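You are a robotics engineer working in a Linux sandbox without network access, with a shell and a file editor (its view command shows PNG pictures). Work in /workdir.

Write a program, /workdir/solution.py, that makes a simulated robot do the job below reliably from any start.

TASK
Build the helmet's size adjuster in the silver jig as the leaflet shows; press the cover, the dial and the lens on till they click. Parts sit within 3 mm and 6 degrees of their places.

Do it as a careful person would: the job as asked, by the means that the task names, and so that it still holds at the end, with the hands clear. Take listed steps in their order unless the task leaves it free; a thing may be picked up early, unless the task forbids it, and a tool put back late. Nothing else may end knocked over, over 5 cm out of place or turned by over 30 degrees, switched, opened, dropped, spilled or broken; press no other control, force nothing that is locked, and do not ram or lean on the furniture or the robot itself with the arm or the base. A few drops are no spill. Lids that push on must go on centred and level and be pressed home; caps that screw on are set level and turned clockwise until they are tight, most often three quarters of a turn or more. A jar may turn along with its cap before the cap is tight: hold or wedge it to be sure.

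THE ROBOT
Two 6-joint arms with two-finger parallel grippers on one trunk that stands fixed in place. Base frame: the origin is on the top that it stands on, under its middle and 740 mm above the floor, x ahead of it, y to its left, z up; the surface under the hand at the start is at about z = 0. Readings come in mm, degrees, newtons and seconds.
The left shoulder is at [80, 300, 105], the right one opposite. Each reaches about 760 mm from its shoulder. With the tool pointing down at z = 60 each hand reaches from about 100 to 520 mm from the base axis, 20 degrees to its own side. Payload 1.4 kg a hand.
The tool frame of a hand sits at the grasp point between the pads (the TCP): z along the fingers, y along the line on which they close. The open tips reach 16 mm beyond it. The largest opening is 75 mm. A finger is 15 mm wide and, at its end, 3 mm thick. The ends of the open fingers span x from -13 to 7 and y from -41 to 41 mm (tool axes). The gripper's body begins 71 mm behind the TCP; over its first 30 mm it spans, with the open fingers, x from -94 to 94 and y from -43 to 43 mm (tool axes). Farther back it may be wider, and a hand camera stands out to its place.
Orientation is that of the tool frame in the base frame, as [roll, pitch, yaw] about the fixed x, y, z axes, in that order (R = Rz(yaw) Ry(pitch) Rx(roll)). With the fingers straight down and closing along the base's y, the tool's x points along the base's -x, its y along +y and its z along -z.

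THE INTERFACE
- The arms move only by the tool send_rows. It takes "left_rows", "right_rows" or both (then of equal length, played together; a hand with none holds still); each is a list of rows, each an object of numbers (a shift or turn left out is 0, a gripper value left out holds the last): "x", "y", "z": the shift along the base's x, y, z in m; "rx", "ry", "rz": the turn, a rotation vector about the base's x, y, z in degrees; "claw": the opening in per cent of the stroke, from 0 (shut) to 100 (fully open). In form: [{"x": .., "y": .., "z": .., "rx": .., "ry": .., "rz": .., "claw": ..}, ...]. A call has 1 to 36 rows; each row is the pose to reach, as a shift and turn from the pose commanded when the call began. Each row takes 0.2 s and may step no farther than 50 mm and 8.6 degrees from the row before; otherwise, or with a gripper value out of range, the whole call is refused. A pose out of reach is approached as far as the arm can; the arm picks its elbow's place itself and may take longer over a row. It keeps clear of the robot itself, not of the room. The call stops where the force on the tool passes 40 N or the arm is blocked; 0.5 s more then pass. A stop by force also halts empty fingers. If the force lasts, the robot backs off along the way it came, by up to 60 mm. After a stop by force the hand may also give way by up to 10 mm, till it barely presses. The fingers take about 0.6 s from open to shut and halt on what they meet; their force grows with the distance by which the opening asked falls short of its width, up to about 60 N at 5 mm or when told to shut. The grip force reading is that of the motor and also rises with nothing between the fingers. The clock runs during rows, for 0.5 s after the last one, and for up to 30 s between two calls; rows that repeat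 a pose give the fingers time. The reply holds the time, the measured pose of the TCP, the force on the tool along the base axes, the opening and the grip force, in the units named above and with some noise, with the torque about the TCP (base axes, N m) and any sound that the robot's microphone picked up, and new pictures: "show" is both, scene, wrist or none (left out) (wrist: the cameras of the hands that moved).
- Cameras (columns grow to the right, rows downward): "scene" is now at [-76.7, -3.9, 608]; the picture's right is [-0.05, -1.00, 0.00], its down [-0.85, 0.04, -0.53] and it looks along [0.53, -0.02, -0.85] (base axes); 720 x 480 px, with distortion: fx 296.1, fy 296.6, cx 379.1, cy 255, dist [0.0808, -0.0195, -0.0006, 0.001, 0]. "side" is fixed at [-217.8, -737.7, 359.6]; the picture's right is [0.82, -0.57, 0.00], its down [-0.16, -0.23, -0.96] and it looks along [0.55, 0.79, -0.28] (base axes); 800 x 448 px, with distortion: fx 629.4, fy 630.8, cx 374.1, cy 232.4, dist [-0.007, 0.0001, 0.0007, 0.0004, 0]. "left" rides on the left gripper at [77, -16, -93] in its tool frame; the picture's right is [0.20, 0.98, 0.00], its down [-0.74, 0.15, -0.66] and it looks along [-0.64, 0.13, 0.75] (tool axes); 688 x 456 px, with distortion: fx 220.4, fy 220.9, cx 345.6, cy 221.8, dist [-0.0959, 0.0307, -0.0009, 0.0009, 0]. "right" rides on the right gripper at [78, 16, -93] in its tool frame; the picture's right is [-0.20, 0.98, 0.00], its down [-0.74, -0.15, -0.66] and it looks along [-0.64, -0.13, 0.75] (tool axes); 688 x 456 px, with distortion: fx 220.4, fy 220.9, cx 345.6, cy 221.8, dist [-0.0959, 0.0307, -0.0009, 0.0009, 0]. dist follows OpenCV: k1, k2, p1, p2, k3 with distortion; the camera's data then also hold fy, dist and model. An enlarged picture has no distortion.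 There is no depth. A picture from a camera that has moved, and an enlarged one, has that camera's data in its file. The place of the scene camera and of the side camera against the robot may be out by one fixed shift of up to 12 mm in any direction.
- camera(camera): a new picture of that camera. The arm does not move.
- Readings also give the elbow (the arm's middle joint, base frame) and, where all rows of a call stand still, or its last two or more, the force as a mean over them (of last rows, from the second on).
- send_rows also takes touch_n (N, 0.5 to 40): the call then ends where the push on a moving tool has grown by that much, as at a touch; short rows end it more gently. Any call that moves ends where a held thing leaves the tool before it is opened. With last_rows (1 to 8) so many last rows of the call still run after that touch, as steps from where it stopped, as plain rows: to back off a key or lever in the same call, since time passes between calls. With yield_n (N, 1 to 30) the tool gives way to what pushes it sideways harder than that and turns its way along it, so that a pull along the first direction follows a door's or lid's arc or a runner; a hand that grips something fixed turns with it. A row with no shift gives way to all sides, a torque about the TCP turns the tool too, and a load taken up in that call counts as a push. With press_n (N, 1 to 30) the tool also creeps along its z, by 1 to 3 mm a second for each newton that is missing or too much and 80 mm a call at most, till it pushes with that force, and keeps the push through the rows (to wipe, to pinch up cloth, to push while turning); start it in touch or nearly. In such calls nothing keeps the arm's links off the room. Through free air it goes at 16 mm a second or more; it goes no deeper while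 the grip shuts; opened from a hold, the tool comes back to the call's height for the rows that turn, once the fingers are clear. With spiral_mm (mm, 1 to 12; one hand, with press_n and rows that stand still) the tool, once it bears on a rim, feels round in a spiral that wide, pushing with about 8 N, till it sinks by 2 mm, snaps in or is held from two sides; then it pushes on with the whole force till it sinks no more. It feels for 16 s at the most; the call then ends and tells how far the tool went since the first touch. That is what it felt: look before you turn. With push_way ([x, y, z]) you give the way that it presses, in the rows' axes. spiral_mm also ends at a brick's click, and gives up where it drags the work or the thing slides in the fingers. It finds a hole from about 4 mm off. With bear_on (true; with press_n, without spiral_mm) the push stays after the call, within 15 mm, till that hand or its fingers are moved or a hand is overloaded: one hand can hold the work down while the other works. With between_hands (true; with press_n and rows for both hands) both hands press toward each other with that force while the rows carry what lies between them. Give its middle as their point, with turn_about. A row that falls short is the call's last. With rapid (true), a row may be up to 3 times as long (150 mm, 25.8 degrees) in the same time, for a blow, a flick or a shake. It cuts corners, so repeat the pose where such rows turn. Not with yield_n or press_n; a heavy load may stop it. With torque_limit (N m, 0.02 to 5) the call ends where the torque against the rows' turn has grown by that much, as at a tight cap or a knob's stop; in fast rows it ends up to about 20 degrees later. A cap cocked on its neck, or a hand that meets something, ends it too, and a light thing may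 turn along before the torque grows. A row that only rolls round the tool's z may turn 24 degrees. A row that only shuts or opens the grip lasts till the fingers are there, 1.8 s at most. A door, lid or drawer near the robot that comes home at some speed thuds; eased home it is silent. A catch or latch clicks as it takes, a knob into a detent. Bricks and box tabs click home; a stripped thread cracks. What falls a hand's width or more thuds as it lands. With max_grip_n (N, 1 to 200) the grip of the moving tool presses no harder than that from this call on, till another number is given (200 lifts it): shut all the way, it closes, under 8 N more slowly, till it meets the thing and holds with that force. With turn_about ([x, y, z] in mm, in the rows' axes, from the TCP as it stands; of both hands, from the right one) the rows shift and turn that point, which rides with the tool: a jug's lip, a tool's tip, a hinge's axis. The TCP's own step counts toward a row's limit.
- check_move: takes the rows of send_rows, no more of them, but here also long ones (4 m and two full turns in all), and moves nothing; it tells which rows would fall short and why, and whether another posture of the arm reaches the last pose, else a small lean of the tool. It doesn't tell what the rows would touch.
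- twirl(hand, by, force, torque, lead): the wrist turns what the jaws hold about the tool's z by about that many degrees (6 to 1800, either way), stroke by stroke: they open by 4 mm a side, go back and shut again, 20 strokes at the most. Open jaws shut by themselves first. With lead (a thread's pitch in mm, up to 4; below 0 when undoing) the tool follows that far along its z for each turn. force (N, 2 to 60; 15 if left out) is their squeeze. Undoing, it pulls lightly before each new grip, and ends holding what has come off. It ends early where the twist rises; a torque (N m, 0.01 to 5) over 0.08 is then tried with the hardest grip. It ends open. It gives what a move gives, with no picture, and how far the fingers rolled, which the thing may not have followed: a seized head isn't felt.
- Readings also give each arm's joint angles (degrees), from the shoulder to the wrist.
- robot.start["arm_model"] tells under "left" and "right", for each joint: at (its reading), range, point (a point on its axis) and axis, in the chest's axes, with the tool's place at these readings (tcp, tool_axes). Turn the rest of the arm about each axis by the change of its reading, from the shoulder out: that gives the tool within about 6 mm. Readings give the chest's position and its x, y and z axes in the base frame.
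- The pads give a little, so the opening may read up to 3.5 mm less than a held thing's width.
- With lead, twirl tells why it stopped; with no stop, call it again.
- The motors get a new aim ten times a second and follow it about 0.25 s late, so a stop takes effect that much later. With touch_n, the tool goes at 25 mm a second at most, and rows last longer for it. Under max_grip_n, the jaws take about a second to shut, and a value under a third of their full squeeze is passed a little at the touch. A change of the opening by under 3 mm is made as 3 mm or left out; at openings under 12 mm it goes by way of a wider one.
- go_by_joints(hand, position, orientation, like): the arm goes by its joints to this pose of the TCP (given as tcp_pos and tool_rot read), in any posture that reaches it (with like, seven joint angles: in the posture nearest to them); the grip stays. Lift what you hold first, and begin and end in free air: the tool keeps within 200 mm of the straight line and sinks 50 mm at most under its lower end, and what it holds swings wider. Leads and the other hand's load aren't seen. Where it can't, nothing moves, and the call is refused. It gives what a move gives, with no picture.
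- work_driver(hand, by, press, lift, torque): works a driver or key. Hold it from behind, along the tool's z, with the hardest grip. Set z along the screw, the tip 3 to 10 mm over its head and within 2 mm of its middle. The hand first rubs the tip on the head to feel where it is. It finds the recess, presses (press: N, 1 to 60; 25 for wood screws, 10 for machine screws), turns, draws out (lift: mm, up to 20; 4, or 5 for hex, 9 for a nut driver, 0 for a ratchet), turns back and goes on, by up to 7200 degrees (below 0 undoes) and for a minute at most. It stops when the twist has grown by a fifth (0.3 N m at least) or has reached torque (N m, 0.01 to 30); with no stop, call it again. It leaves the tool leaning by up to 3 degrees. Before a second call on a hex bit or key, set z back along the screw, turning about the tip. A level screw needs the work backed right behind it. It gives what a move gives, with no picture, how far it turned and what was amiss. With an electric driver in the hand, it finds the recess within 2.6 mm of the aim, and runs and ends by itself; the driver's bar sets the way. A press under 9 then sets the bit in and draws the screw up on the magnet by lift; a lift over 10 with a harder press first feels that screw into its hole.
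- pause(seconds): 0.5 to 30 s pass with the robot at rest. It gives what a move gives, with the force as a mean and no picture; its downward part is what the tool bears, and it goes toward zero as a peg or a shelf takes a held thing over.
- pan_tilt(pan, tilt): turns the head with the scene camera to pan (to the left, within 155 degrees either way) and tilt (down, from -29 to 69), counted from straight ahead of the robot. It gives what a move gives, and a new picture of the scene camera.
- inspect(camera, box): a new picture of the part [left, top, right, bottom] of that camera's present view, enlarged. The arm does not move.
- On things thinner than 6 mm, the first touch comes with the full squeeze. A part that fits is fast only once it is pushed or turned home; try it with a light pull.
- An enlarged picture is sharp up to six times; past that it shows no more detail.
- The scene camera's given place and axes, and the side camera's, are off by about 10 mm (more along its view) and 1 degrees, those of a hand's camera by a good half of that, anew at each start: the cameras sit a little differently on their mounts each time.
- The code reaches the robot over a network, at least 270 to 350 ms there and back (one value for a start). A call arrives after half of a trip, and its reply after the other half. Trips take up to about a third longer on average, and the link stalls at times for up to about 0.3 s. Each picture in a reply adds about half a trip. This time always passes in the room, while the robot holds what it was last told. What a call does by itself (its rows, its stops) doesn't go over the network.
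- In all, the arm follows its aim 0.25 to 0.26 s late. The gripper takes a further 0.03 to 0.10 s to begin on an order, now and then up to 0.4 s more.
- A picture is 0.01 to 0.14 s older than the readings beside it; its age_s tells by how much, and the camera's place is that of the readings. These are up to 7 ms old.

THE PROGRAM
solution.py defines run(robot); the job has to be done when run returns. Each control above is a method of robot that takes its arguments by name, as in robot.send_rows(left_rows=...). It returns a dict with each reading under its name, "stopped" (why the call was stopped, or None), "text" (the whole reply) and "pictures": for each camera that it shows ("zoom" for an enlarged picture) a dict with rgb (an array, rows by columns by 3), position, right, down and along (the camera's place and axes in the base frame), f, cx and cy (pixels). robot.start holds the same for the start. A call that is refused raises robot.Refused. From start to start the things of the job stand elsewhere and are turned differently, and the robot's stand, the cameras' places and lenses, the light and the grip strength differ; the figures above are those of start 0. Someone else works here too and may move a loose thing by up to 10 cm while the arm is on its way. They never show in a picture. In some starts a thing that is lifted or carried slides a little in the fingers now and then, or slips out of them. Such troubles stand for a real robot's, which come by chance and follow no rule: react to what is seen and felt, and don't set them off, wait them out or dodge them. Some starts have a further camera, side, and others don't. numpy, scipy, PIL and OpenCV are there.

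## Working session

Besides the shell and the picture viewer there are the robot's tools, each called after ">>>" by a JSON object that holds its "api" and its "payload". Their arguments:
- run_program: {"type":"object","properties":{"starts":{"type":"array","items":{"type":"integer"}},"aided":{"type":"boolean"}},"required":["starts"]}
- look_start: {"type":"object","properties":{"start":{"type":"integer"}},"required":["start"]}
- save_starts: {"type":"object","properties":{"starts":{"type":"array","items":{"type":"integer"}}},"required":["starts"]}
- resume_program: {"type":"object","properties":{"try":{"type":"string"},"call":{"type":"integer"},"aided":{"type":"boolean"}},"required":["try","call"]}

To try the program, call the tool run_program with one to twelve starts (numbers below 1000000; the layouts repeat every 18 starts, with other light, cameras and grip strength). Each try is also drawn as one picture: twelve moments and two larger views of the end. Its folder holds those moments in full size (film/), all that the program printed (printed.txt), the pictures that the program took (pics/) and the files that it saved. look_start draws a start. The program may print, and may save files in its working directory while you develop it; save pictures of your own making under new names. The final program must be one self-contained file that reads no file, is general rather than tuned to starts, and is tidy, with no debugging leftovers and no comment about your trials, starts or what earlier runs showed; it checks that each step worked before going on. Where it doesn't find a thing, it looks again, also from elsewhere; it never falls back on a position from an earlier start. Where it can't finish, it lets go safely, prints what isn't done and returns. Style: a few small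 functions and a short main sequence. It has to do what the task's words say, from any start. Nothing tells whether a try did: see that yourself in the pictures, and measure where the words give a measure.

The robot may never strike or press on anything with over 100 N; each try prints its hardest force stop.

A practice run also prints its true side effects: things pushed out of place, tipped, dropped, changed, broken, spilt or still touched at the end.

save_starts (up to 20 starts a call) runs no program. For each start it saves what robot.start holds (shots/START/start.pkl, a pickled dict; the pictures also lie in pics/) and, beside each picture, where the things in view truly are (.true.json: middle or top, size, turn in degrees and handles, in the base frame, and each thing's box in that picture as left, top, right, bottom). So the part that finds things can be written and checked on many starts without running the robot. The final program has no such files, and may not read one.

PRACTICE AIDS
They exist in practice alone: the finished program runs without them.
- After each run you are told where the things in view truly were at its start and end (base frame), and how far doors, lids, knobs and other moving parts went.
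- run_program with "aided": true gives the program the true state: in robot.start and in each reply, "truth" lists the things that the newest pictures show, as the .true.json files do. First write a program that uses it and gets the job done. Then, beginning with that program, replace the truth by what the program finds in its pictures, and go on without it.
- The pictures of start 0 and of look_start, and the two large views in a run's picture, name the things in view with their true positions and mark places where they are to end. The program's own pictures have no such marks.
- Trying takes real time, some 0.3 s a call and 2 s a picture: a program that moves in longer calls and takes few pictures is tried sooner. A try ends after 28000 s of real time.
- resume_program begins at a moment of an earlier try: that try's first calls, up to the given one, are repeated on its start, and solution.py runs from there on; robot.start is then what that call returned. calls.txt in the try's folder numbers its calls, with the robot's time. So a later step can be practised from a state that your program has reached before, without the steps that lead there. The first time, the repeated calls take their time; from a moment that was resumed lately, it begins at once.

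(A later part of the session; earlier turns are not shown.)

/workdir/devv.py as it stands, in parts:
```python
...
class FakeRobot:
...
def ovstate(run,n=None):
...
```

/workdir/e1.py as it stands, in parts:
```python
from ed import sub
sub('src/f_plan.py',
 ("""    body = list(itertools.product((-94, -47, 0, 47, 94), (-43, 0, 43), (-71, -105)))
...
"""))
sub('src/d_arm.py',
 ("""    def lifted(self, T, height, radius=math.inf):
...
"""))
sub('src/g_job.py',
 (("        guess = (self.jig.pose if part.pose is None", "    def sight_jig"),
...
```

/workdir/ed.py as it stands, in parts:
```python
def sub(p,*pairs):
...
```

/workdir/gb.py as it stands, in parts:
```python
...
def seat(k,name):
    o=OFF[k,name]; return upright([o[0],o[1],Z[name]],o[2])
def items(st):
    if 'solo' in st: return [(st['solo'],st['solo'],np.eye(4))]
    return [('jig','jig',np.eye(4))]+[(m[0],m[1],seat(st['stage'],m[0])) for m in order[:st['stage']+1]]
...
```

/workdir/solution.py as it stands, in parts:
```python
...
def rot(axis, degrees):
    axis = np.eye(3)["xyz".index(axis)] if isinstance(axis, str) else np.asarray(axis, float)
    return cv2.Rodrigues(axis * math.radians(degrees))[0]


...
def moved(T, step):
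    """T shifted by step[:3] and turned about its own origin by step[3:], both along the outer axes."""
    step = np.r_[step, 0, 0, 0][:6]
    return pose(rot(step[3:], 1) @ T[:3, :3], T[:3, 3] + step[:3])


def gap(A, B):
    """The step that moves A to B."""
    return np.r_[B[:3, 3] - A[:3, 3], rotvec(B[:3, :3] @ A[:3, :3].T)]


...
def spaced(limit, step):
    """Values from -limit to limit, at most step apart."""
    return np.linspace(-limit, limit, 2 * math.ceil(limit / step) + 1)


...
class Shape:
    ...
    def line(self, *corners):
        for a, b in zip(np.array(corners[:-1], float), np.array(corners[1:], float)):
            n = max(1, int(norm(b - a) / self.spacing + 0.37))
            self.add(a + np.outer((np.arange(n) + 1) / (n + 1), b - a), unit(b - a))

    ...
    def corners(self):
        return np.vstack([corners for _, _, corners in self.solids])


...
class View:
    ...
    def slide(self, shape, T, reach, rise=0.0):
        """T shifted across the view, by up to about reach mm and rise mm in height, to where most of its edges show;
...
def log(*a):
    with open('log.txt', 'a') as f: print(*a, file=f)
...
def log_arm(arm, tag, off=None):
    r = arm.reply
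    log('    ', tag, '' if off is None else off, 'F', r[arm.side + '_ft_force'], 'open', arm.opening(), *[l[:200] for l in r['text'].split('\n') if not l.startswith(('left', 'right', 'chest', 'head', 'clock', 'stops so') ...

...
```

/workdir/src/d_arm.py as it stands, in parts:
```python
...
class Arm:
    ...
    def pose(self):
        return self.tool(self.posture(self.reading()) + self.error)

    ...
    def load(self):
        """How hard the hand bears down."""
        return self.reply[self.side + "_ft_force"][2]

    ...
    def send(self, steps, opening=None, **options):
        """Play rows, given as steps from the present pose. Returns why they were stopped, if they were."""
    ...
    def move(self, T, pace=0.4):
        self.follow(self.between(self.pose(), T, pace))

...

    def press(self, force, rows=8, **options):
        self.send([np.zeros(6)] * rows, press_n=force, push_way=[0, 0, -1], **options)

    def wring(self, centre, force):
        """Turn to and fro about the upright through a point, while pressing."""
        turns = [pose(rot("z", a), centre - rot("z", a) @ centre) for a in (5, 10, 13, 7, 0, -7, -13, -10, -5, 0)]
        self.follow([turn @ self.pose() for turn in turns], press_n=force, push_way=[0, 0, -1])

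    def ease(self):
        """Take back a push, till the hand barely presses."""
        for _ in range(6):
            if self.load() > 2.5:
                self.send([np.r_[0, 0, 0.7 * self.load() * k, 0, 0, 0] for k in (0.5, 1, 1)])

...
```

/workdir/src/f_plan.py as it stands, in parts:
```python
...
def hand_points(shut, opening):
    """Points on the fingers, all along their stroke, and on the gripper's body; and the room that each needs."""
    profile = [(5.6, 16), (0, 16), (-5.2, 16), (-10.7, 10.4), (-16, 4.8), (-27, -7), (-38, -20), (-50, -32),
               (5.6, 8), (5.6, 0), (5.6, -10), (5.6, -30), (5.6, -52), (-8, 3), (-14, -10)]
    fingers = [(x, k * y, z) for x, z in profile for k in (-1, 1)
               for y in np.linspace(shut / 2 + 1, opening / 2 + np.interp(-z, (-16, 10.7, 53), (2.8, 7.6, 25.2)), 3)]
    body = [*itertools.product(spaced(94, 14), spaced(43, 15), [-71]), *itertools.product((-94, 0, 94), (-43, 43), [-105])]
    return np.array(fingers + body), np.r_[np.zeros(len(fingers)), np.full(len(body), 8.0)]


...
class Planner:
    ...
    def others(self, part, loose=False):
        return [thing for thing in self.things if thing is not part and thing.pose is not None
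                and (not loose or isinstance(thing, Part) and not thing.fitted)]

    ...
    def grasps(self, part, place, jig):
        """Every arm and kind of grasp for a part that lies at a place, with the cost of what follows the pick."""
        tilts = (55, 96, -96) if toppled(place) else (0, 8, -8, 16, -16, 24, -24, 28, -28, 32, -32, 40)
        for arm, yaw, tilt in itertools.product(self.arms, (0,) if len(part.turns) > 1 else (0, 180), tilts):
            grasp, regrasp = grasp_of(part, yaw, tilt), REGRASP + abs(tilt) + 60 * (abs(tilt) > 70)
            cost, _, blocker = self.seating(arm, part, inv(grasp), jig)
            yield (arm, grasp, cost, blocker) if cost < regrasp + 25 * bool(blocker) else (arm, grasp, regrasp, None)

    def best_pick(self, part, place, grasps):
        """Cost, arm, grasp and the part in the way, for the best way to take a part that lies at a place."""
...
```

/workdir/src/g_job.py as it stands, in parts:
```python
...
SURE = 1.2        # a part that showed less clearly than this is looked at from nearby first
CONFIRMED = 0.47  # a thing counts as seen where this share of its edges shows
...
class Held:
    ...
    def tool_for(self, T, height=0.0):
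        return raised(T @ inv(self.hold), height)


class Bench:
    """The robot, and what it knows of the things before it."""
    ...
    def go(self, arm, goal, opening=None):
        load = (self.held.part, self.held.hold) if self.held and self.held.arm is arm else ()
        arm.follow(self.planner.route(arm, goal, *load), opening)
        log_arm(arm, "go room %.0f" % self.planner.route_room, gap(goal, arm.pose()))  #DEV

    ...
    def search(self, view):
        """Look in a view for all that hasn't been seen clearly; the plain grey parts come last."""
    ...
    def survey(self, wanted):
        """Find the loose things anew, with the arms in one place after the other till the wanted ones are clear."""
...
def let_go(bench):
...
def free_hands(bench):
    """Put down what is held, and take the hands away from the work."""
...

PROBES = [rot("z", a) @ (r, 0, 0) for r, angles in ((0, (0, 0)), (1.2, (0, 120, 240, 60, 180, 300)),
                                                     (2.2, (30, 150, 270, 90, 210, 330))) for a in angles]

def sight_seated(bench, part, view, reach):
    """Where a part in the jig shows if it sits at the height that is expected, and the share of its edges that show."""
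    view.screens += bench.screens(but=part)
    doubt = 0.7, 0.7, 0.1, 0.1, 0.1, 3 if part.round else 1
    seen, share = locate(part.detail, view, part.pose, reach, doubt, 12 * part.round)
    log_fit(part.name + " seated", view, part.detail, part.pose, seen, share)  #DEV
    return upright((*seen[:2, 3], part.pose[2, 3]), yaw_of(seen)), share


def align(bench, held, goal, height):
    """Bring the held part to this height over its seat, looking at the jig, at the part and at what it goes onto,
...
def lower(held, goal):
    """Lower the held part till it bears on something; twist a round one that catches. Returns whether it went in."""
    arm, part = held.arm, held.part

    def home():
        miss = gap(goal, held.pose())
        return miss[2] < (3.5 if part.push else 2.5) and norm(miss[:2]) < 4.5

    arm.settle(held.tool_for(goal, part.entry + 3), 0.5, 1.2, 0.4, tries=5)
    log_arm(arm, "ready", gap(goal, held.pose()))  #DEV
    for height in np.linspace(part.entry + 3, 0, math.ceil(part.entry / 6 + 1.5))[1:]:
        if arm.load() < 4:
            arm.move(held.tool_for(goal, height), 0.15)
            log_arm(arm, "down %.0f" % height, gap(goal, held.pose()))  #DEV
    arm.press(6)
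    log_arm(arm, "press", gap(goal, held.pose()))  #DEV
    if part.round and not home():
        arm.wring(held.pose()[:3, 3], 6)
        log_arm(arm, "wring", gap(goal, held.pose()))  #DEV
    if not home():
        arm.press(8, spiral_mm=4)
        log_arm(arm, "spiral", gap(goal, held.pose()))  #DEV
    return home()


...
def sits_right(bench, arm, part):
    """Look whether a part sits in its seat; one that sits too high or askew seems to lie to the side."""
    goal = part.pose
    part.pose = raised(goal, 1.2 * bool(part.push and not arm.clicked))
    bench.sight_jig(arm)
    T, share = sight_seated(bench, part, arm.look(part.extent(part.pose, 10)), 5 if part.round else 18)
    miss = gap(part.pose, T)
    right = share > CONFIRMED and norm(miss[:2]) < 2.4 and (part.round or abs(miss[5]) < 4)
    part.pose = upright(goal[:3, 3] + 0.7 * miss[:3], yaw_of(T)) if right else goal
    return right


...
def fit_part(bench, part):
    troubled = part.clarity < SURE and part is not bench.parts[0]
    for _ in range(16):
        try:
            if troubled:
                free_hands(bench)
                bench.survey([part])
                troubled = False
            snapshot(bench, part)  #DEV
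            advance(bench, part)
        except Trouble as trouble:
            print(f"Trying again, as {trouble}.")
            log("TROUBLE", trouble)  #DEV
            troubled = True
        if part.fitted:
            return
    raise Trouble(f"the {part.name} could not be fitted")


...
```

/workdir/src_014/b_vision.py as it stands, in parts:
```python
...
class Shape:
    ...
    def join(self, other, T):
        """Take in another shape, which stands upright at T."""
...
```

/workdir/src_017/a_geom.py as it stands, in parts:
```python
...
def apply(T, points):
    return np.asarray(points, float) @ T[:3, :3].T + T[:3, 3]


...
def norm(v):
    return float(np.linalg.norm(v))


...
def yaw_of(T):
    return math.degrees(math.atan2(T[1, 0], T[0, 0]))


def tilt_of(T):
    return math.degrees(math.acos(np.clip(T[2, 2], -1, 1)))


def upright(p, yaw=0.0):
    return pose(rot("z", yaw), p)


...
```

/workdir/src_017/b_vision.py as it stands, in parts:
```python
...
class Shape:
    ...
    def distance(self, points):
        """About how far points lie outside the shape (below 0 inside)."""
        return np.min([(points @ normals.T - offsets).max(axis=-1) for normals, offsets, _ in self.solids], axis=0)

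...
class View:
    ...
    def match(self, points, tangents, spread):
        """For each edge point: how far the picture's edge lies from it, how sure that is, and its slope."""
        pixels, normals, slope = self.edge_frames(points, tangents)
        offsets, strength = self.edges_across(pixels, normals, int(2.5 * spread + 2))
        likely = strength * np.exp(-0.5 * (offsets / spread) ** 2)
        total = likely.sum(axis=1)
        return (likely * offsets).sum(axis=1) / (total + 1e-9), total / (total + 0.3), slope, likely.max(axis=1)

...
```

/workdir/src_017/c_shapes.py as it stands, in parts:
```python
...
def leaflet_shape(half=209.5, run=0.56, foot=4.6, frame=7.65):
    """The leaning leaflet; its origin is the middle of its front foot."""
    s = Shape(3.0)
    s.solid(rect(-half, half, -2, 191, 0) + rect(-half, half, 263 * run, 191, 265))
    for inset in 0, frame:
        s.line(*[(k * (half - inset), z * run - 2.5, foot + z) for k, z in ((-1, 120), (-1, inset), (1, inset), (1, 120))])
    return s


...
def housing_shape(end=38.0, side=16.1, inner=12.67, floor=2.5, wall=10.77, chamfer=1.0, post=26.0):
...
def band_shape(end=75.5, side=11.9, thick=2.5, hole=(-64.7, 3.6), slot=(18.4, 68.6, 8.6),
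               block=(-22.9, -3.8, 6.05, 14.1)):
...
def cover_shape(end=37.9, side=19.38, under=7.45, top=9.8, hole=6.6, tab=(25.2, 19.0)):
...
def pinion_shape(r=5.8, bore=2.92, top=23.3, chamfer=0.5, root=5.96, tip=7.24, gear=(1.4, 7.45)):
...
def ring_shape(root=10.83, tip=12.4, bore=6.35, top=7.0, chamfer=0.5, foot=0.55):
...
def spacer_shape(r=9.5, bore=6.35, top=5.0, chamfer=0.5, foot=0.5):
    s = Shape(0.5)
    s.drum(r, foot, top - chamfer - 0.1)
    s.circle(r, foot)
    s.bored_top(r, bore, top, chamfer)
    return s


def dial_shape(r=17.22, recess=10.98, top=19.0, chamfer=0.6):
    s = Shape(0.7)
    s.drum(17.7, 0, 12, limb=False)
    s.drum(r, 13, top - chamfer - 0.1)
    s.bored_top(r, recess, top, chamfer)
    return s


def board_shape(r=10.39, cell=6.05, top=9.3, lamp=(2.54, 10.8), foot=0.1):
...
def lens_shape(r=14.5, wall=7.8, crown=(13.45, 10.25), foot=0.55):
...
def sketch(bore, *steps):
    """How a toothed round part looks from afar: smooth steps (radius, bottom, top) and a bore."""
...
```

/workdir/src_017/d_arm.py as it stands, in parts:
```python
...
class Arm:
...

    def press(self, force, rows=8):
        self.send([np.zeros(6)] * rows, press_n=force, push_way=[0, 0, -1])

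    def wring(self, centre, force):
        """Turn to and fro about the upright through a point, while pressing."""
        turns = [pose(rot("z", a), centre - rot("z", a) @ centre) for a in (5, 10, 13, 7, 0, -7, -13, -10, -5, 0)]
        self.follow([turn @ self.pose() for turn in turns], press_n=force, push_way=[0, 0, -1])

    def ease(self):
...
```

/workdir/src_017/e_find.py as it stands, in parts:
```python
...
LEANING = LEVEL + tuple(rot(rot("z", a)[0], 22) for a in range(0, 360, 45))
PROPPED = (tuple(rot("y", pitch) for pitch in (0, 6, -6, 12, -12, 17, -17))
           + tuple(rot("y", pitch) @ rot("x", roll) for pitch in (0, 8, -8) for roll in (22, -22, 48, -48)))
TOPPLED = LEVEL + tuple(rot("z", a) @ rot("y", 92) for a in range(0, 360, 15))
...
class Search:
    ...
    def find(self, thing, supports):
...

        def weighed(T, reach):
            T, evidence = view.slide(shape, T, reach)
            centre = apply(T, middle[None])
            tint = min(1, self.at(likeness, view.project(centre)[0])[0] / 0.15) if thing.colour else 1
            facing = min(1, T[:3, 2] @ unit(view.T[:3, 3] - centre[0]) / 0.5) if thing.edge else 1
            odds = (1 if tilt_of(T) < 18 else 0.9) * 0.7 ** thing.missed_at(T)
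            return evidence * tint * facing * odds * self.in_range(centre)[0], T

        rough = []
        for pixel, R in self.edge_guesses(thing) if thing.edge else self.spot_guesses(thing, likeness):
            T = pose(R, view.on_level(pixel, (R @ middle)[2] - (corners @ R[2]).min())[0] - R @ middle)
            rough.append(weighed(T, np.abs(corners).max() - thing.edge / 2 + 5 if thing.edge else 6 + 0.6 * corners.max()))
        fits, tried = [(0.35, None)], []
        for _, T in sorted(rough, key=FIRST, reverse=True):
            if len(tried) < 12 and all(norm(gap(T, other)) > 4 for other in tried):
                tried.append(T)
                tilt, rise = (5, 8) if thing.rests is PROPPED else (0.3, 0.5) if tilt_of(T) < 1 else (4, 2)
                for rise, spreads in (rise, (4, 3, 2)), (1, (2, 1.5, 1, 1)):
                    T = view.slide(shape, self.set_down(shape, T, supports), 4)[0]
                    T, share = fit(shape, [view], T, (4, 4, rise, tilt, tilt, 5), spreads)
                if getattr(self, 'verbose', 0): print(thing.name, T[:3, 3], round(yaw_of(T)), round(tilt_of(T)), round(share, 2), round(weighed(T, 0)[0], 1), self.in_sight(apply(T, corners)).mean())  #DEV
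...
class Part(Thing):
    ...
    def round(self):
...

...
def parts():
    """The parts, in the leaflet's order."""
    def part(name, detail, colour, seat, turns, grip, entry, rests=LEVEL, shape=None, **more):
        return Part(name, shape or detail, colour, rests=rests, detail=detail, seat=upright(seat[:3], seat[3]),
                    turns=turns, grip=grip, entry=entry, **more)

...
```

```bash
cd /workdir && python - <<'EOF'
from ed import sub
sub('src/d_arm.py',
 ("""    def press(self, force, rows=8, **options):
        self.send([np.zeros(6)] * rows, press_n=force, push_way=[0, 0, -1], **options)
""","""    def press(self, force, rows=8):
        self.send([np.zeros(6)] * rows, press_n=force, push_way=[0, 0, -1])

    def scrub(self, radius, force):
        \"\"\"Go once round a small level circle, while pressing.\"\"\"
        steps = [np.r_[rot("z", a) @ (radius, 0, 0), 0, 0, 0] for a in range(0, 361, 45)]
        self.send(steps + [np.zeros(6)], press_n=force, push_way=[0, 0, -1])
"""))
sub('src/g_job.py',
 ("""    if not home():
        arm.press(8, spiral_mm=4)
        log_arm(arm, "spiral", gap(goal, held.pose()))  #DEV
""","""    for radius in 2, 3, 4:
        if not home() and gap(goal, held.pose())[2] > part.entry - 3.5:
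            arm.scrub(radius, 4)
            log_arm(arm, "scrub %d" % radius, gap(goal, held.pose()))  #DEV
    if not home():
        arm.press(6, rows=12)
        log_arm(arm, "press", gap(goal, held.pose()))  #DEV
"""))
EOF
cat > expcover.txt <<'EOF'

def insert(bench, held, goal):
    arm, part = held.arm, held.part
    bench.go(arm, held.tool_for(goal, part.entry + 16))
    goal = align(bench, held, goal, part.entry + 16)
    for k in range(12):
        offset = rot("z", 137.0 * k) @ (1.0, 0, 0)
        log("  probe", offset)
        goal = align(bench, held, goal, part.entry + 4)
        ok = lower(held, moved(goal, offset))
        log("  RESULT", ok)
        if ok and k > 9: break
        arm.ease()
        for h in (6, 12, 19):
            if gap(goal, held.pose())[2] < h: arm.move(held.tool_for(goal, h), 0.15)
    part.pose = goal
    return let_go(bench)
EOF
python build.py resume 018_start55 208 1; cat expcover.txt >> solution.py
```

```text
1698 lines dev
```

>>> {"api": "resume_program", "payload": {"try": "018_start55", "call": 208}}

```text
start 55: the program ran to its end; ended at 798 s after 265 calls; force stops 0; side effects: none; picture: runs/021_start55/film.png
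truly, at the start (base frame, mm): adjuster housing middle [462.0, 68.0, 13.0], turned -89.0 degrees; toothed band middle [268.0, 406.0, 7.0], turned 136.0 degrees; toothed band middle [215.0, 250.0, 7.0], turned 146.0 degrees; pinion middle [276.0, -56.0, 12.0], turned 160.0 degrees; ratchet ring middle [402.0, -233.0, 10.0], turned -91.0 degrees; brass spacer middle [405.0, -330.0, 17.0], turned -90.0 degrees; lamp board middle [142.0, -152.0, 5.0], turned -148.0 degrees; adjuster cover middle [585.0, 257.0, 5.0], turned 144.0 degrees; ribbed dial middle [460.0, -166.0, 10.0], turned -58.0 degrees; lamp lens middle [475.0, -234.0, 6.0], turned -58.0 degrees; leaflet middle [625.0, -61.0, 133.0], turned -86.0 degrees
truly, at the end (base frame, mm): adjuster housing middle [340.0, 10.0, 25.0], turned -90.0 degrees; toothed band middle [340.0, -40.0, 25.0], turned 90.0 degrees; toothed band middle [341.0, 60.0, 22.0], turned -90.0 degrees; pinion middle [340.0, 10.0, 27.0], turned -119.0 degrees; ratchet ring middle [402.0, -233.0, 10.0], turned -91.0 degrees; brass spacer middle [405.0, -330.0, 17.0], turned -90.0 degrees; lamp board middle [142.0, -152.0, 5.0], turned -148.0 degrees; adjuster cover middle [340.0, 10.0, 21.0], turned 90.0 degrees; ribbed dial middle [460.0, -166.0, 10.0], turned -58.0 degrees; lamp lens middle [475.0, -234.0, 6.0], turned -58.0 degrees; leaflet middle [625.0, -61.0, 133.0], turned -86.0 degrees
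```

```bash
cd /workdir && cat runs/021_start55/log.txt | sed -e 's/  */ /g; s/\[ /[/g' | cut -c1-110 | grep -E "probe|press|scrub|RESULT|held"
```

```text
 #3 cover held 0.94 [0.7 -0.6 0.3 -0.1 0.1 -0.2] at [218.8 4.9 26.6] tilt 1
 #5 cover held 0.92 [-0.0 -0.1 0.1 -0.0 -0.0 0.0] at [339.9 11.6 45.9] tilt 1
 #8 cover held 0.90 [-0.0 -0.0 0.1 -0.0 0.0 0.0] at [341.4 10.3 46.6] tilt 0
 probe [1.0 0.0 0.0]
 #11 cover held 0.87 [-0.0 -0.0 0.0 0.1 0.0 -0.0] at [341.0 9.8 34.1] tilt 0
 press [0.3 1.7 13.0 0.9 -1.0 0.1] F [0.2, 1.5, 9.3] open 38.2
 scrub 2 [0.6 0.4 13.1 0.6 -0.7 0.2] F [-1.0, 0.4, 5.3] open 38.2
 scrub 3 [0.5 0.2 13.1 0.3 -0.5 0.2] F [0.3, 1.6, 7.7] open 38.2
 scrub 4 [1.0 -0.7 12.9 0.2 -0.4 0.2] F [0.2, 2.3, 7.7] open 38.2
 press [0.6 -0.6 12.8 0.2 -0.4 0.2] F [1.6, 1.7, 7.6] open 38.2
 RESULT False
 probe [-0.7 0.7 0.0]
 #14 cover held 0.89 [-0.0 0.0 0.0 -0.0 0.0 0.0] at [341.9 9.3 33.0] tilt 1
 press [1.1 0.9 13.1 0.6 -0.9 -0.0] F [1.0, 0.9, 8.4] open 38.2
 scrub 2 [1.2 0.8 13.2 0.8 -1.0 -0.0] F [-1.6, -1.1, 5.7] open 38.2
 scrub 3 [1.5 0.6 13.3 0.6 -0.9 -0.0] F [-0.1, 0.2, 6.2] open 38.2
 scrub 4 [0.5 1.6 13.5 0.6 -0.8 0.3] F [3.0, 4.7, 7.0] open 38.2
 press [1.4 0.2 12.9 0.6 -0.8 0.1] F [0.1, 2.5, 8.5] open 38.2
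 RESULT False
 probe [0.1 -1.0 0.0]
 #17 cover held 0.90 [0.0 -0.0 -0.0 -0.1 0.0 0.0] at [339.2 11.4 35.2] tilt 1
 press [0.7 1.2 -0.4 0.6 -0.3 -0.0] F [0.6, 2.4, 7.0] open 38.2
 RESULT True
 probe [0.6 0.8 0.0]
 #20 cover held 0.89 [0.0 -0.0 0.0 -0.0 -0.0 -0.0] at [342.0 9.7 36.1] tilt 0
 #23 cover held 0.88 [-0.0 0.0 -0.0 0.0 0.1 -0.0] at [339.7 8.5 31.1] tilt 1
 #26 cover held 0.88 [-0.0 -0.0 0.0 -0.0 -0.0 0.0] at [340.4 10.2 34.0] tilt 0
 press [0.8 0.1 13.1 0.6 -0.6 0.1] F [2.1, 3.1, 6.9] open 38.2
 scrub 2 [0.7 0.1 13.1 0.9 -0.8 0.1] F [-1.0, -0.5, 4.2] open 38.2
 scrub 3 [0.9 0.2 13.0 0.9 -0.9 0.1] F [-0.8, 1.4, 6.5] open 38.2
 scrub 4 [1.1 -0.0 12.8 0.6 -0.9 -0.0] F [2.1, 3.5, 7.5] open 38.2
 press [0.9 -0.0 12.6 0.8 -1.0 -0.0] F [0.6, 1.6, 7.7] open 38.2
 RESULT False
 probe [-1.0 -0.1 0.0]
 #29 cover held 0.89 [-0.0 -0.0 0.1 -0.3 0.1 -0.0] at [339.9 10.5 34.1] tilt 1
 press [-0.3 0.2 13.5 0.5 -0.1 -0.2] F [1.3, 2.1, 7.1] open 38.2
 scrub 2 [-0.2 0.2 13.4 0.8 -0.4 -0.2] F [0.3, 1.1, 5.4] open 38.2
 scrub 3 [-0.1 0.2 13.2 1.0 -0.5 -0.2] F [0.1, -0.3, 5.6] open 38.2
 scrub 4 [-0.2 0.6 13.5 0.9 -0.5 -0.1] F [2.5, 4.1, 7.4] open 38.2
 press [-0.0 0.2 13.0 1.0 -0.5 -0.2] F [0.5, 1.9, 7.2] open 38.2
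 RESULT False
 probe [0.8 -0.6 0.0]
 #32 cover held 0.88 [0.0 -0.0 0.0 -0.1 -0.1 0.0] at [340.5 10.8 33.5] tilt 0
 press [-1.2 1.6 -0.4 0.6 -0.4 0.2] F [-0.7, -1.4, 6.1] open 38.2
 RESULT True
 probe [-0.2 1.0 0.0]
 #35 cover held 0.89 [-0.0 -0.0 0.0 -0.1 0.1 -0.0] at [341.8 10.0 35.7] tilt 0
 press [0.7 0.5 13.1 0.7 -0.9 -0.0] F [0.4, 0.5, 6.1] open 38.2
 scrub 2 [0.2 0.9 13.1 0.8 -1.0 0.3] F [-1.8, -2.0, 5.0] open 38.2
 scrub 3 [1.1 0.4 13.0 0.6 -1.1 0.4] F [0.3, 0.8, 6.3] open 38.2
 scrub 4 [1.8 -0.1 13.3 0.6 -1.2 0.4] F [3.6, 5.9, 7.3] open 38.2
 press [1.7 -0.2 13.1 0.7 -1.3 0.4] F [3.5, 4.2, 9.0] open 38.2
 RESULT False
 probe [-0.5 -0.9 0.0]
 #38 cover held 0.88 [0.0 0.0 0.0 -0.1 -0.0 0.0] at [339.1 11.2 32.5] tilt 1
 press [0.3 -0.7 6.6 0.7 -0.7 -0.0] F [-0.6, -0.8, 0.5] open 38.2
 press [1.6 0.6 -0.3 1.3 -1.2 -0.1] F [0.2, 0.6, 6.1] open 38.2
 RESULT True
 probe [1.0 0.3 0.0]
 #41 cover held 0.89 [-0.0 -0.0 0.0 -0.1 0.0 -0.0] at [341.5 10.2 35.2] tilt 0
 press [0.5 -0.1 12.4 0.3 -0.5 0.1] F [0.7, 1.3, 9.0] open 38.2
 scrub 2 [0.5 0.1 12.6 0.3 -0.5 0.3] F [-0.6, -0.6, 5.5] open 38.2
 scrub 3 [0.6 0.2 12.7 0.2 -0.5 0.4] F [2.4, 2.8, 8.3] open 38.2
 scrub 4 [0.9 -0.2 12.5 0.1 -0.4 0.4] F [0.7, 1.4, 7.2] open 38.2
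 press [0.4 -0.2 -0.8 -0.3 -0.1 0.4] F [2.3, 1.5, 6.3] open 38.2
 RESULT True
 probe [-0.9 0.5 0.0]
 #44 cover held 0.89 [-0.0 -0.0 0.1 -0.1 0.0 0.0] at [340.1 10.2 34.0] tilt 0
 press [1.1 -0.3 12.3 0.2 -0.9 -0.1] F [0.7, 1.5, 8.2] open 38.2
 scrub 2 [1.2 -0.5 12.5 0.3 -1.0 -0.2] F [0.0, -0.1, 5.6] open 38.2
 scrub 3 [1.2 -0.3 12.4 0.3 -1.0 -0.3] F [0.1, 0.7, 6.3] open 38.2
 scrub 4 [1.3 -0.4 12.5 0.2 -0.9 -0.2] F [0.5, 2.0, 6.8] open 38.2
 press [1.3 -0.3 12.2 0.4 -1.1 -0.3] F [0.5, 1.4, 8.1] open 38.2
 RESULT False
 probe [0.3 -0.9 0.0]
 #47 cover held 0.90 [0.0 -0.0 -0.0 -0.1 -0.1 -0.0] at [340.0 11.4 35.1] tilt 1
 press [0.2 0.2 13.1 0.3 -0.4 -0.0] F [0.7, 2.3, 7.2] open 38.2
 scrub 2 [-0.4 1.2 13.3 0.8 -0.9 0.1] F [3.1, 4.4, 6.4] open 38.2
 scrub 3 [0.7 -0.0 12.9 0.9 -1.2 -0.2] F [0.1, 1.2, 7.1] open 38.2
 scrub 4 [0.9 -0.1 12.9 0.8 -1.3 -0.2] F [0.5, 0.8, 6.7] open 38.2
 press [0.8 -0.0 12.7 0.9 -1.4 -0.1] F [0.1, 0.6, 7.5] open 38.2
 RESULT False
 probe [0.4 0.9 0.0]
 #50 cover held 0.90 [-0.0 0.0 0.0 0.1 0.0 0.0] at [342.8 9.4 33.6] tilt 1
 press [0.1 -0.2 -0.3 0.2 -0.4 0.2] F [0.6, 0.7, 5.6] open 38.2
 RESULT True
```

```bash
cd /workdir && python - <<'EOF'
from ed import sub
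sub('src/d_arm.py', (("    def scrub(", "    def wring("), ""))
sub('src/g_job.py',
 (("    for radius in 2, 3, 4:", "    return home()"), ""),
 (("PROBES = [", "\n\ndef sight_seated"), """PROBES = [rot("z", 137.5 * k) @ (0.45 * math.sqrt(k), 0, 0) for k in range(24)]  # a spiral round the aim
"""))
EOF
python build.py
cat > t30.py <<'EOF'
from devv import *
for run,name,calls in ('018_start55','housing',(9,24)),('018_start61','right band',(87,98)),('018_start63','dial',(337,348)):
    for c in calls:
        b=ovstate(run,c); t=[t for t in b.things if t.name==name][0]; print(run,name,t.pose[:3,3],round(yaw_of(t.pose)),round(tilt_of(t.pose)))
EOF
python t30.py
cat > t31.py <<'EOF'
# how often is a displaced part out of reach
from devv import *
rng=np.random.default_rng(1); bad=[]; n={}
for k in range(int(sys.argv[1]),18,2):
    r=FakeRobot(k); r.pan_tilt=lambda **kw:None; b=Bench(r); W=pickle.load(open('worlds/%d.pkl'%k,'rb'))
    for t in b.things: t.pose=W[t.name]
    P,J=b.planner,b.jig.pose
    for part in b.parts:
        T0=part.pose; grasps=list(P.grasps(part,upright((0,0,0)),J))
        for _ in range(40 if part.edge else 8):
            d=rot('z',rng.uniform(0,360))@(rng.uniform(40,100),0,0)
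            T=upright((*(T0[:2,3]+d[:2]),0),yaw_of(T0)+rng.uniform(-25,25))
            pts=apply(T,part.shape.points[::4])+(0,0,1)
            if min(t.distance(pts).min() for t in P.others(part))<8 or np.abs(pts[:,1]).max()>590 or pts[:,0].min()<-20: continue
            part.pose=T; c=P.best_pick(part,T,grasps)[0]; n[part.name]=n.get(part.name,0)+1
            if c==math.inf: bad.append(part.name); print(k,part.name,T[:2,3].round(),round(yaw_of(T)),flush=True)
        part.pose=J@part.seat; part.fitted=True
print({k:(bad.count(k),v) for k,v in n.items()})
EOF
(python t31.py 0 > /tmp/a.txt & python t31.py 1 > /tmp/b.txt; wait; cat /tmp/a.txt /tmp/b.txt)
```

```text
1684 lines dev
018_start55 housing [461.62  67.44   0.15] -89 0
018_start55 housing [455.05 -24.73   0.24] -89 0
018_start61 right band [194.05 300.94   6.18] 100 5
018_start61 right band [158.38 249.78   1.32] 102 2
018_start63 dial [ 163.9  -125.43   -0.33] 0 0
018_start63 dial [ 212.46 -143.14   -0.04] 0 0
0 cover [151. 256.] -155
0 dial [ 129. -302.] -13
12 cover [654. 308.] -108
12 cover [645. 175.] -142
12 cover [666. 207.] -103
12 cover [645. 213.] -125
12 cover [604. 165.] -115
12 cover [550. 198.] -109
12 cover [631. 252.] -113
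12 cover [655. 283.] -132
12 cover [635. 226.] -124
12 cover [608. 294.] -102
12 cover [641. 321.] -104
14 lamp board [ 119. -366.] -1
16 housing [149. 276.] -77
16 pinion [ 126. -307.] 12
{'housing': (1, 159), 'left band': (0, 66), 'right band': (0, 117), 'pinion': (1, 48), 'cover': (12, 239), 'ratchet ring': (0, 31), 'spacer': (0, 53), 'dial': (1, 64), 'lamp board': (1, 50), 'lens': (0, 49)}
1 cover [664. 211.] -50
1 cover [668. 217.] -54
5 housing [151. 292.] -72
5 housing [151. 296.] -53
5 housing [138. 365.] -92
5 housing [160. 339.] -88
5 right band [553. 338.] 92
7 right band [151. 359.] 121
7 right band [150. 311.] 94
7 right band [153. 317.] 81
7 right band [161. 339.] 80
7 right band [151. 328.] 80
7 right band [141. 266.] 77
7 right band [152. 361.] 103
7 right band [157. 330.] 89
7 right band [122. 332.] 91
11 housing [591. 216.] 96
11 housing [567. 208.] 73
11 housing [553. 256.] 83
11 housing [570. 229.] 63
11 housing [553. 217.] 79
11 housing [582. 192.] 56
11 housing [578. 228.] 86
11 housing [561. 260.] 86
11 housing [541. 224.] 83
11 housing [549. 217.] 63
11 housing [603. 242.] 87
11 cover [152. 301.] 174
17 right band [135. 315.] -76
17 right band [141. 331.] -86
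17 right band [128. 320.] -83
17 cover [151. 358.] -60
{'housing': (15, 219), 'left band': (0, 100), 'right band': (13, 145), 'pinion': (0, 30), 'cover': (4, 242), 'ratchet ring': (0, 35), 'spacer': (0, 55), 'dial': (0, 57), 'lamp board': (0, 45), 'lens': (0, 41)}
```

```bash
cd /workdir && grep -E "seated|^==" runs/018_start61/log.txt | sed -e 's/  */ /g; s/\[ /[/g' | cut -c1-110; cat > t32.py <<'EOF'
# seated estimates against the jig centre
import re,glob,sys,numpy as np
from collections import defaultdict
res=defaultdict(list)
for run in sorted(sum([glob.glob('runs/%s*'%a) for a in sys.argv[1:]],[])):
    txt=open(run+'/log.txt').read()
    J=np.array(re.search(r'jig [\d.]+ \((-?\d+),(-?\d+)',txt).groups(),float)
    m=re.search(r'jig [\d.]+ \[(.*?)\] at \[(.*?)\]',txt); J=np.array(m[2].split(),float)[:2]-np.array(m[1].split(),float)[:2]
    for l in txt.split('\n'):
        if l.startswith('=='): part=re.sub(r' t=.*','',l[3:].strip())
        m=re.match(r'\s+#\d+ (.*) seated ([\d.]+) \[(.*?)\] at \[(.*?)\]',l)
        if m and float(m[2])>.47 and 'band' not in m[1]:
            res[(m[1],'own' if m[1]==part else 'for '+part)].append((np.linalg.norm(np.array(m[4].split(),float)[:2]-J),np.linalg.norm(np.array(m[3].split(),float)[:2])))
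for k,v in res.items():
    v=np.array(v); print('%-32s n %3d  from centre: median %.1f 90%% %.1f max %.1f | from goal: median %.1f 90%% %.1f max %.1f'%(' '.join(k),len(v),*np.percentile(v[:,0],[50,90,100]),*np.percentile(v[:,1],[50,90,100])))
EOF
python t32.py 017 018
```

```text
== housing t=11
 #16 housing seated 0.63 [-0.2 -0.4 0.0 0.0 -0.1 -0.0] at [340.4 59.6 12.0] tilt 0
== left band t=107
 #26 left band seated 0.80 [-0.6 -0.5 0.0 0.0 0.0 -0.2] at [339.9 110.0 14.7] tilt 0
== right band t=148
 #45 right band seated 0.76 [1.1 0.5 0.3 -0.1 -0.0 -0.1] at [341.6 10.2 17.6] tilt 0
== pinion t=301
 #51 housing seated 0.64 [0.6 0.9 0.6 -0.0 -0.2 -0.0] at [341.0 60.7 12.6] tilt 0
 #54 housing seated 0.59 [-0.0 -0.0 0.6 0.0 -0.2 -0.0] at [341.0 60.6 12.6] tilt 0
 #56 pinion seated 0.63 [0.1 0.5 0.6 0.0 0.0 -1.3] at [341.1 61.1 15.1] tilt 0
== cover t=348
 #63 pinion seated 0.00 [-0.0 0.1 0.3 0.0 0.0 -12.0] at [341.0 61.1 14.8] tilt 0
 #66 pinion seated 0.00 [-0.0 0.1 0.3 0.0 0.0 -12.0] at [341.0 61.1 14.8] tilt 0
 #69 pinion seated 0.00 [-0.0 0.1 0.3 0.0 0.0 -12.0] at [341.0 61.1 14.8] tilt 0
 #71 cover seated 0.88 [0.6 -1.2 -0.0 -0.1 -0.0 -0.1] at [341.6 59.8 17.1] tilt 0
== ratchet ring t=423
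 #77 pinion seated 0.77 [0.5 0.0 0.6 0.1 -0.1 -12.0] at [341.5 61.0 15.1] tilt 0
 #80 pinion seated 0.85 [-0.0 0.0 0.6 0.0 -0.1 6.0] at [341.5 61.0 15.1] tilt 0
 #83 pinion seated 0.00 [-0.1 0.1 0.3 0.0 0.0 -12.0] at [341.5 61.2 14.8] tilt 0
 #85 ratchet ring seated 0.71 [-2.0 -1.4 0.1 0.0 -0.0 -0.4] at [339.6 59.6 25.9] tilt 0
 #87 ratchet ring seated 0.71 [-2.1 -1.4 0.0 0.0 -0.0 -0.5] at [339.5 59.7 25.9] tilt 0
 #89 ratchet ring seated 0.78 [-2.0 -0.8 -0.1 0.0 -0.0 -0.5] at [339.5 60.2 25.8] tilt 0
== spacer t=489
 #95 pinion seated 0.77 [-1.6 -1.1 0.6 0.0 -0.0 6.0] at [340.0 59.9 15.1] tilt 0
 #98 pinion seated 0.00 [-0.0 0.1 0.3 0.0 0.0 -12.0] at [339.9 60.1 14.8] tilt 0
 #100 spacer seated 0.77 [0.5 0.0 0.3 0.0 -0.0 -9.0] at [340.4 59.9 33.1] tilt 0
== dial t=535
 #110 ratchet ring seated 0.76 [-0.7 -0.7 -0.0 0.0 0.0 -0.0] at [339.4 59.8 25.8] tilt 0
 #113 ratchet ring seated 0.77 [-0.1 -0.0 0.3 0.0 -0.0 0.1] at [339.3 59.7 26.1] tilt 0
 #116 ratchet ring seated 0.96 [0.2 -0.1 -0.1 -0.0 -0.0 -0.0] at [339.5 59.7 25.8] tilt 0
 #118 dial seated 0.67 [0.1 1.0 0.5 -0.0 -0.1 -6.0] at [339.6 60.6 28.6] tilt 0
== lamp board t=689
 #124 dial seated 0.65 [0.7 0.1 0.3 -0.0 0.0 6.0] at [340.3 60.4 27.2] tilt 0
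 #127 dial seated 0.64 [-0.1 -0.1 0.2 -0.0 0.0 -12.0] at [340.2 60.3 27.1] tilt 0
 #130 dial seated 0.68 [-0.1 -0.0 0.1 -0.0 0.0 12.0] at [340.1 60.3 27.0] tilt 0
 #132 lamp board seated 0.91 [0.4 -0.2 0.3 -0.1 -0.0 12.0] at [340.4 60.0 42.1] tilt 0
== lens t=761
 #138 dial seated 0.69 [0.1 -0.5 0.1 0.0 -0.0 -9.0] at [340.2 59.8 27.0] tilt 0
 #141 dial seated 0.73 [-0.1 0.0 0.4 -0.0 -0.0 3.0] at [340.1 59.8 27.3] tilt 0
 #143 lens seated 0.78 [-0.6 -0.0 0.4 -0.1 -0.1 9.0] at [339.5 59.8 47.5] tilt 0
housing own                      n  24  from centre: median 0.4 90% 0.6 max 0.9 | from goal: median 0.4 90% 0.7 max 0.8
housing for pinion               n  45  from centre: median 0.4 90% 0.8 max 1.2 | from goal: median 0.1 90% 0.7 max 1.4
pinion own                       n  19  from centre: median 0.8 90% 1.1 max 1.2 | from goal: median 0.7 90% 1.0 max 1.2
cover own                        n  19  from centre: median 0.8 90% 1.1 max 1.2 | from goal: median 0.6 90% 1.3 max 1.6
pinion for ratchet ring          n  34  from centre: median 0.8 90% 1.2 max 1.3 | from goal: median 0.4 90% 0.8 max 1.5
ratchet ring own                 n  21  from centre: median 1.2 90% 1.6 max 1.7 | from goal: median 1.1 90% 2.2 max 2.5
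pinion for spacer                n  24  from centre: median 0.9 90% 1.3 max 1.4 | from goal: median 0.6 90% 1.7 max 2.4
spacer own                       n  19  from centre: median 1.2 90% 1.7 max 1.8 | from goal: median 0.6 90% 1.3 max 1.9
ratchet ring for dial            n  44  from centre: median 1.2 90% 1.6 max 1.8 | from goal: median 0.3 90% 0.6 max 1.3
dial own                         n  19  from centre: median 0.7 90% 1.1 max 2.3 | from goal: median 1.0 90% 1.5 max 1.9
dial for lamp board              n  45  from centre: median 0.5 90% 1.0 max 1.4 | from goal: median 0.2 90% 1.1 max 1.9
lamp board own                   n  19  from centre: median 0.9 90% 1.2 max 1.6 | from goal: median 0.7 90% 1.7 max 1.8
dial for lens                    n  44  from centre: median 0.6 90% 0.9 max 1.1 | from goal: median 0.2 90% 1.2 max 1.7
lens own                         n  19  from centre: median 0.5 90% 1.0 max 1.2 | from goal: median 0.5 90% 1.1 max 1.4
pinion for cover                 n   2  from centre: median 1.1 90% 1.3 max 1.3 | from goal: median 0.7 90% 0.8 max 0.9
```

```bash
cd /workdir && python - <<'EOF'
from ed import sub
sub('src/g_job.py',
 ("""    right = share > CONFIRMED and norm(miss[:2]) < 2.4 and (part.round or abs(miss[5]) < 4)
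""","""    in_place = norm(gap(bench.jig.pose @ part.seat, T)[:2]) < 2.6
    right = share > CONFIRMED and in_place and (part.round or abs(miss[5]) < 4)
"""),
 (("    troubled = part.clarity", "            snapshot"),
"""    look_again = part.clarity < SURE
    for _ in range(14):
        try:
            if look_again:
                free_hands(bench)
                bench.survey([part])
                look_again = False
"""),
 ("            troubled = True\n", "            look_again = True\n"))
sub('src/c_shapes.py',
 ("""        s.line(*[(k * (half - inset), z * run - 2.5, foot + z) for k, z in ((-1, 120), (-1, inset), (1, inset), (1, 120))])
""","""        corners = (-1, 120), (-1, inset), (1, inset), (1, 120)
        s.line(*[(k * (half - inset), z * run - 2.5, foot + z) for k, z in corners])
"""))
sub('src/f_plan.py',
 ("""    body = [*itertools.product(spaced(94, 14), spaced(43, 15), [-71]), *itertools.product((-94, 0, 94), (-43, 43), [-105])]
""","""    body = list(itertools.product(spaced(94, 14), spaced(43, 15), [-71]))
    body += itertools.product((-94, 0, 94), (-43, 43), [-105])
"""))
sub('src/e_find.py',
 ("""            rough.append(weighed(T, np.abs(corners).max() - thing.edge / 2 + 5 if thing.edge else 6 + 0.6 * corners.max()))
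""","""            rough.append(weighed(T, reach))
"""),
 ("""        rough = []
""","""        rough, reach = [], np.abs(corners).max() - thing.edge / 2 + 5 if thing.edge else 6 + 0.6 * corners.max()
"""),
 ("""        def weighed(T, reach):
            T, evidence = view.slide(shape, T, reach)
""","""        def weighed(T, within):
            T, evidence = view.slide(shape, T, within)
"""),
 (("    def part(name, detail", None),
'''    def part(name, detail, colour, seat, grip, entry, turns=tuple(range(0, 360, 15)), shape=None, **more):
        return Part(name, shape or detail, colour, detail=detail, seat=upright(seat[:3], seat[3]), turns=turns,
                    grip=grip, entry=entry, **more)

    return [
        part("housing", housing_shape(), (0, 360, 0, 0.15, 0, 0.56), (0, 0, 12, 0), (0, 3, 32.2), 6,
             turns=(0, 180), edge=25),
        part("left band", band_shape(), None, (-50.4, 0, 14.7, 0), (-13.4, 6, 12.1), 10.2,
             turns=(0,), rests=PROPPED, edge=40),
        part("right band", band_shape(), None, (50.4, 0, 17.3, 180), (-13.4, 6, 12.1), 7.6,
             turns=(0,), rests=PROPPED, edge=40),
        part("pinion", pinion_shape(), None, (0, 0, 14.5, 0), (0, 11, 11.7), 23.5,
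             shape=sketch(3, (6.7, 0.8, 7.6), (5.7, 7.6, 23.2)), rests=TOPPLED, onto="housing"),
        part("cover", cover_shape(), (190, 210, 0.22, 1, 0.4, 2), (0, 0, 15.9, 0), (0, 3.5, 38.8), 14.5,
             turns=(0, 180), edge=25, onto="pinion", push=(21, 9.8)),
        part("ratchet ring", ring_shape(), (14, 35, 0.35, 1, 0.4, 2), (0, 0, 25.85, 0), (0, 1.8, 24.4), 12,
             shape=sketch(6.6, (11.6, 0.5, 6.8)), rests=LEANING, onto="pinion"),
        part("spacer", spacer_shape(), (33, 52, 0.35, 1, 0.3, 1.5), (0, 0, 32.85, 0), (0, 1, 19), 5,
             rests=LEANING, onto="pinion"),
        part("dial", dial_shape(), (262, 292, 0.14, 1, 0.3, 2), (0, 0, 26.9, 0), (0, 7, 36), 11,
             onto="ratchet ring", push=(0, 15)),
        part("lamp board", board_shape(), (115, 155, 0.13, 1, 0.3, 2), (0, 0, 41.8, 0), (0, 5, 20.8), 4.2,
             onto="dial"),
        part("lens", lens_shape(), (345, 372, 0.4, 1, 0.4, 2), (0, 0, 45.9, 0), (0, 2.5, 29), 6.7,
             onto="dial", push=(0, 12))]
'''))
EOF
python build.py final && awk 'length>120{print FILENAME": "FNR": "length}' solution.py; python -m pyflakes solution.py 2>&1 | head; python - <<'EOF'
import re,ast
s=open('/workdir/solution.py').read(); t=ast.parse(s)
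names=[n.name for n in ast.walk(t) if isinstance(n,(ast.FunctionDef,ast.ClassDef))]+[x.id for n in t.body if isinstance(n,ast.Assign) for tg in n.targets for x in ast.walk(tg) if isinstance(x,ast.Name)]
print([n for n in names if len(re.findall(r'\b%s\b'%n,s))<2])
print(sorted(((n.end_lineno-n.lineno+1,n.name) for n in ast.walk(t) if isinstance(n,ast.FunctionDef)),reverse=True)[:12])
EOF
python build.py
```

```text
1579 lines final
python3.13: No module named pyflakes
[]
[(33, 'spot'), (29, 'find'), (27, 'parts'), (26, 'fit'), (23, 'slide'), (21, 'align'), (20, 'scout'), (18, 'take'), (18, 'approach'), (17, 'survey'), (16, 'sight_part'), (16, 'press_home')]
1693 lines dev
```

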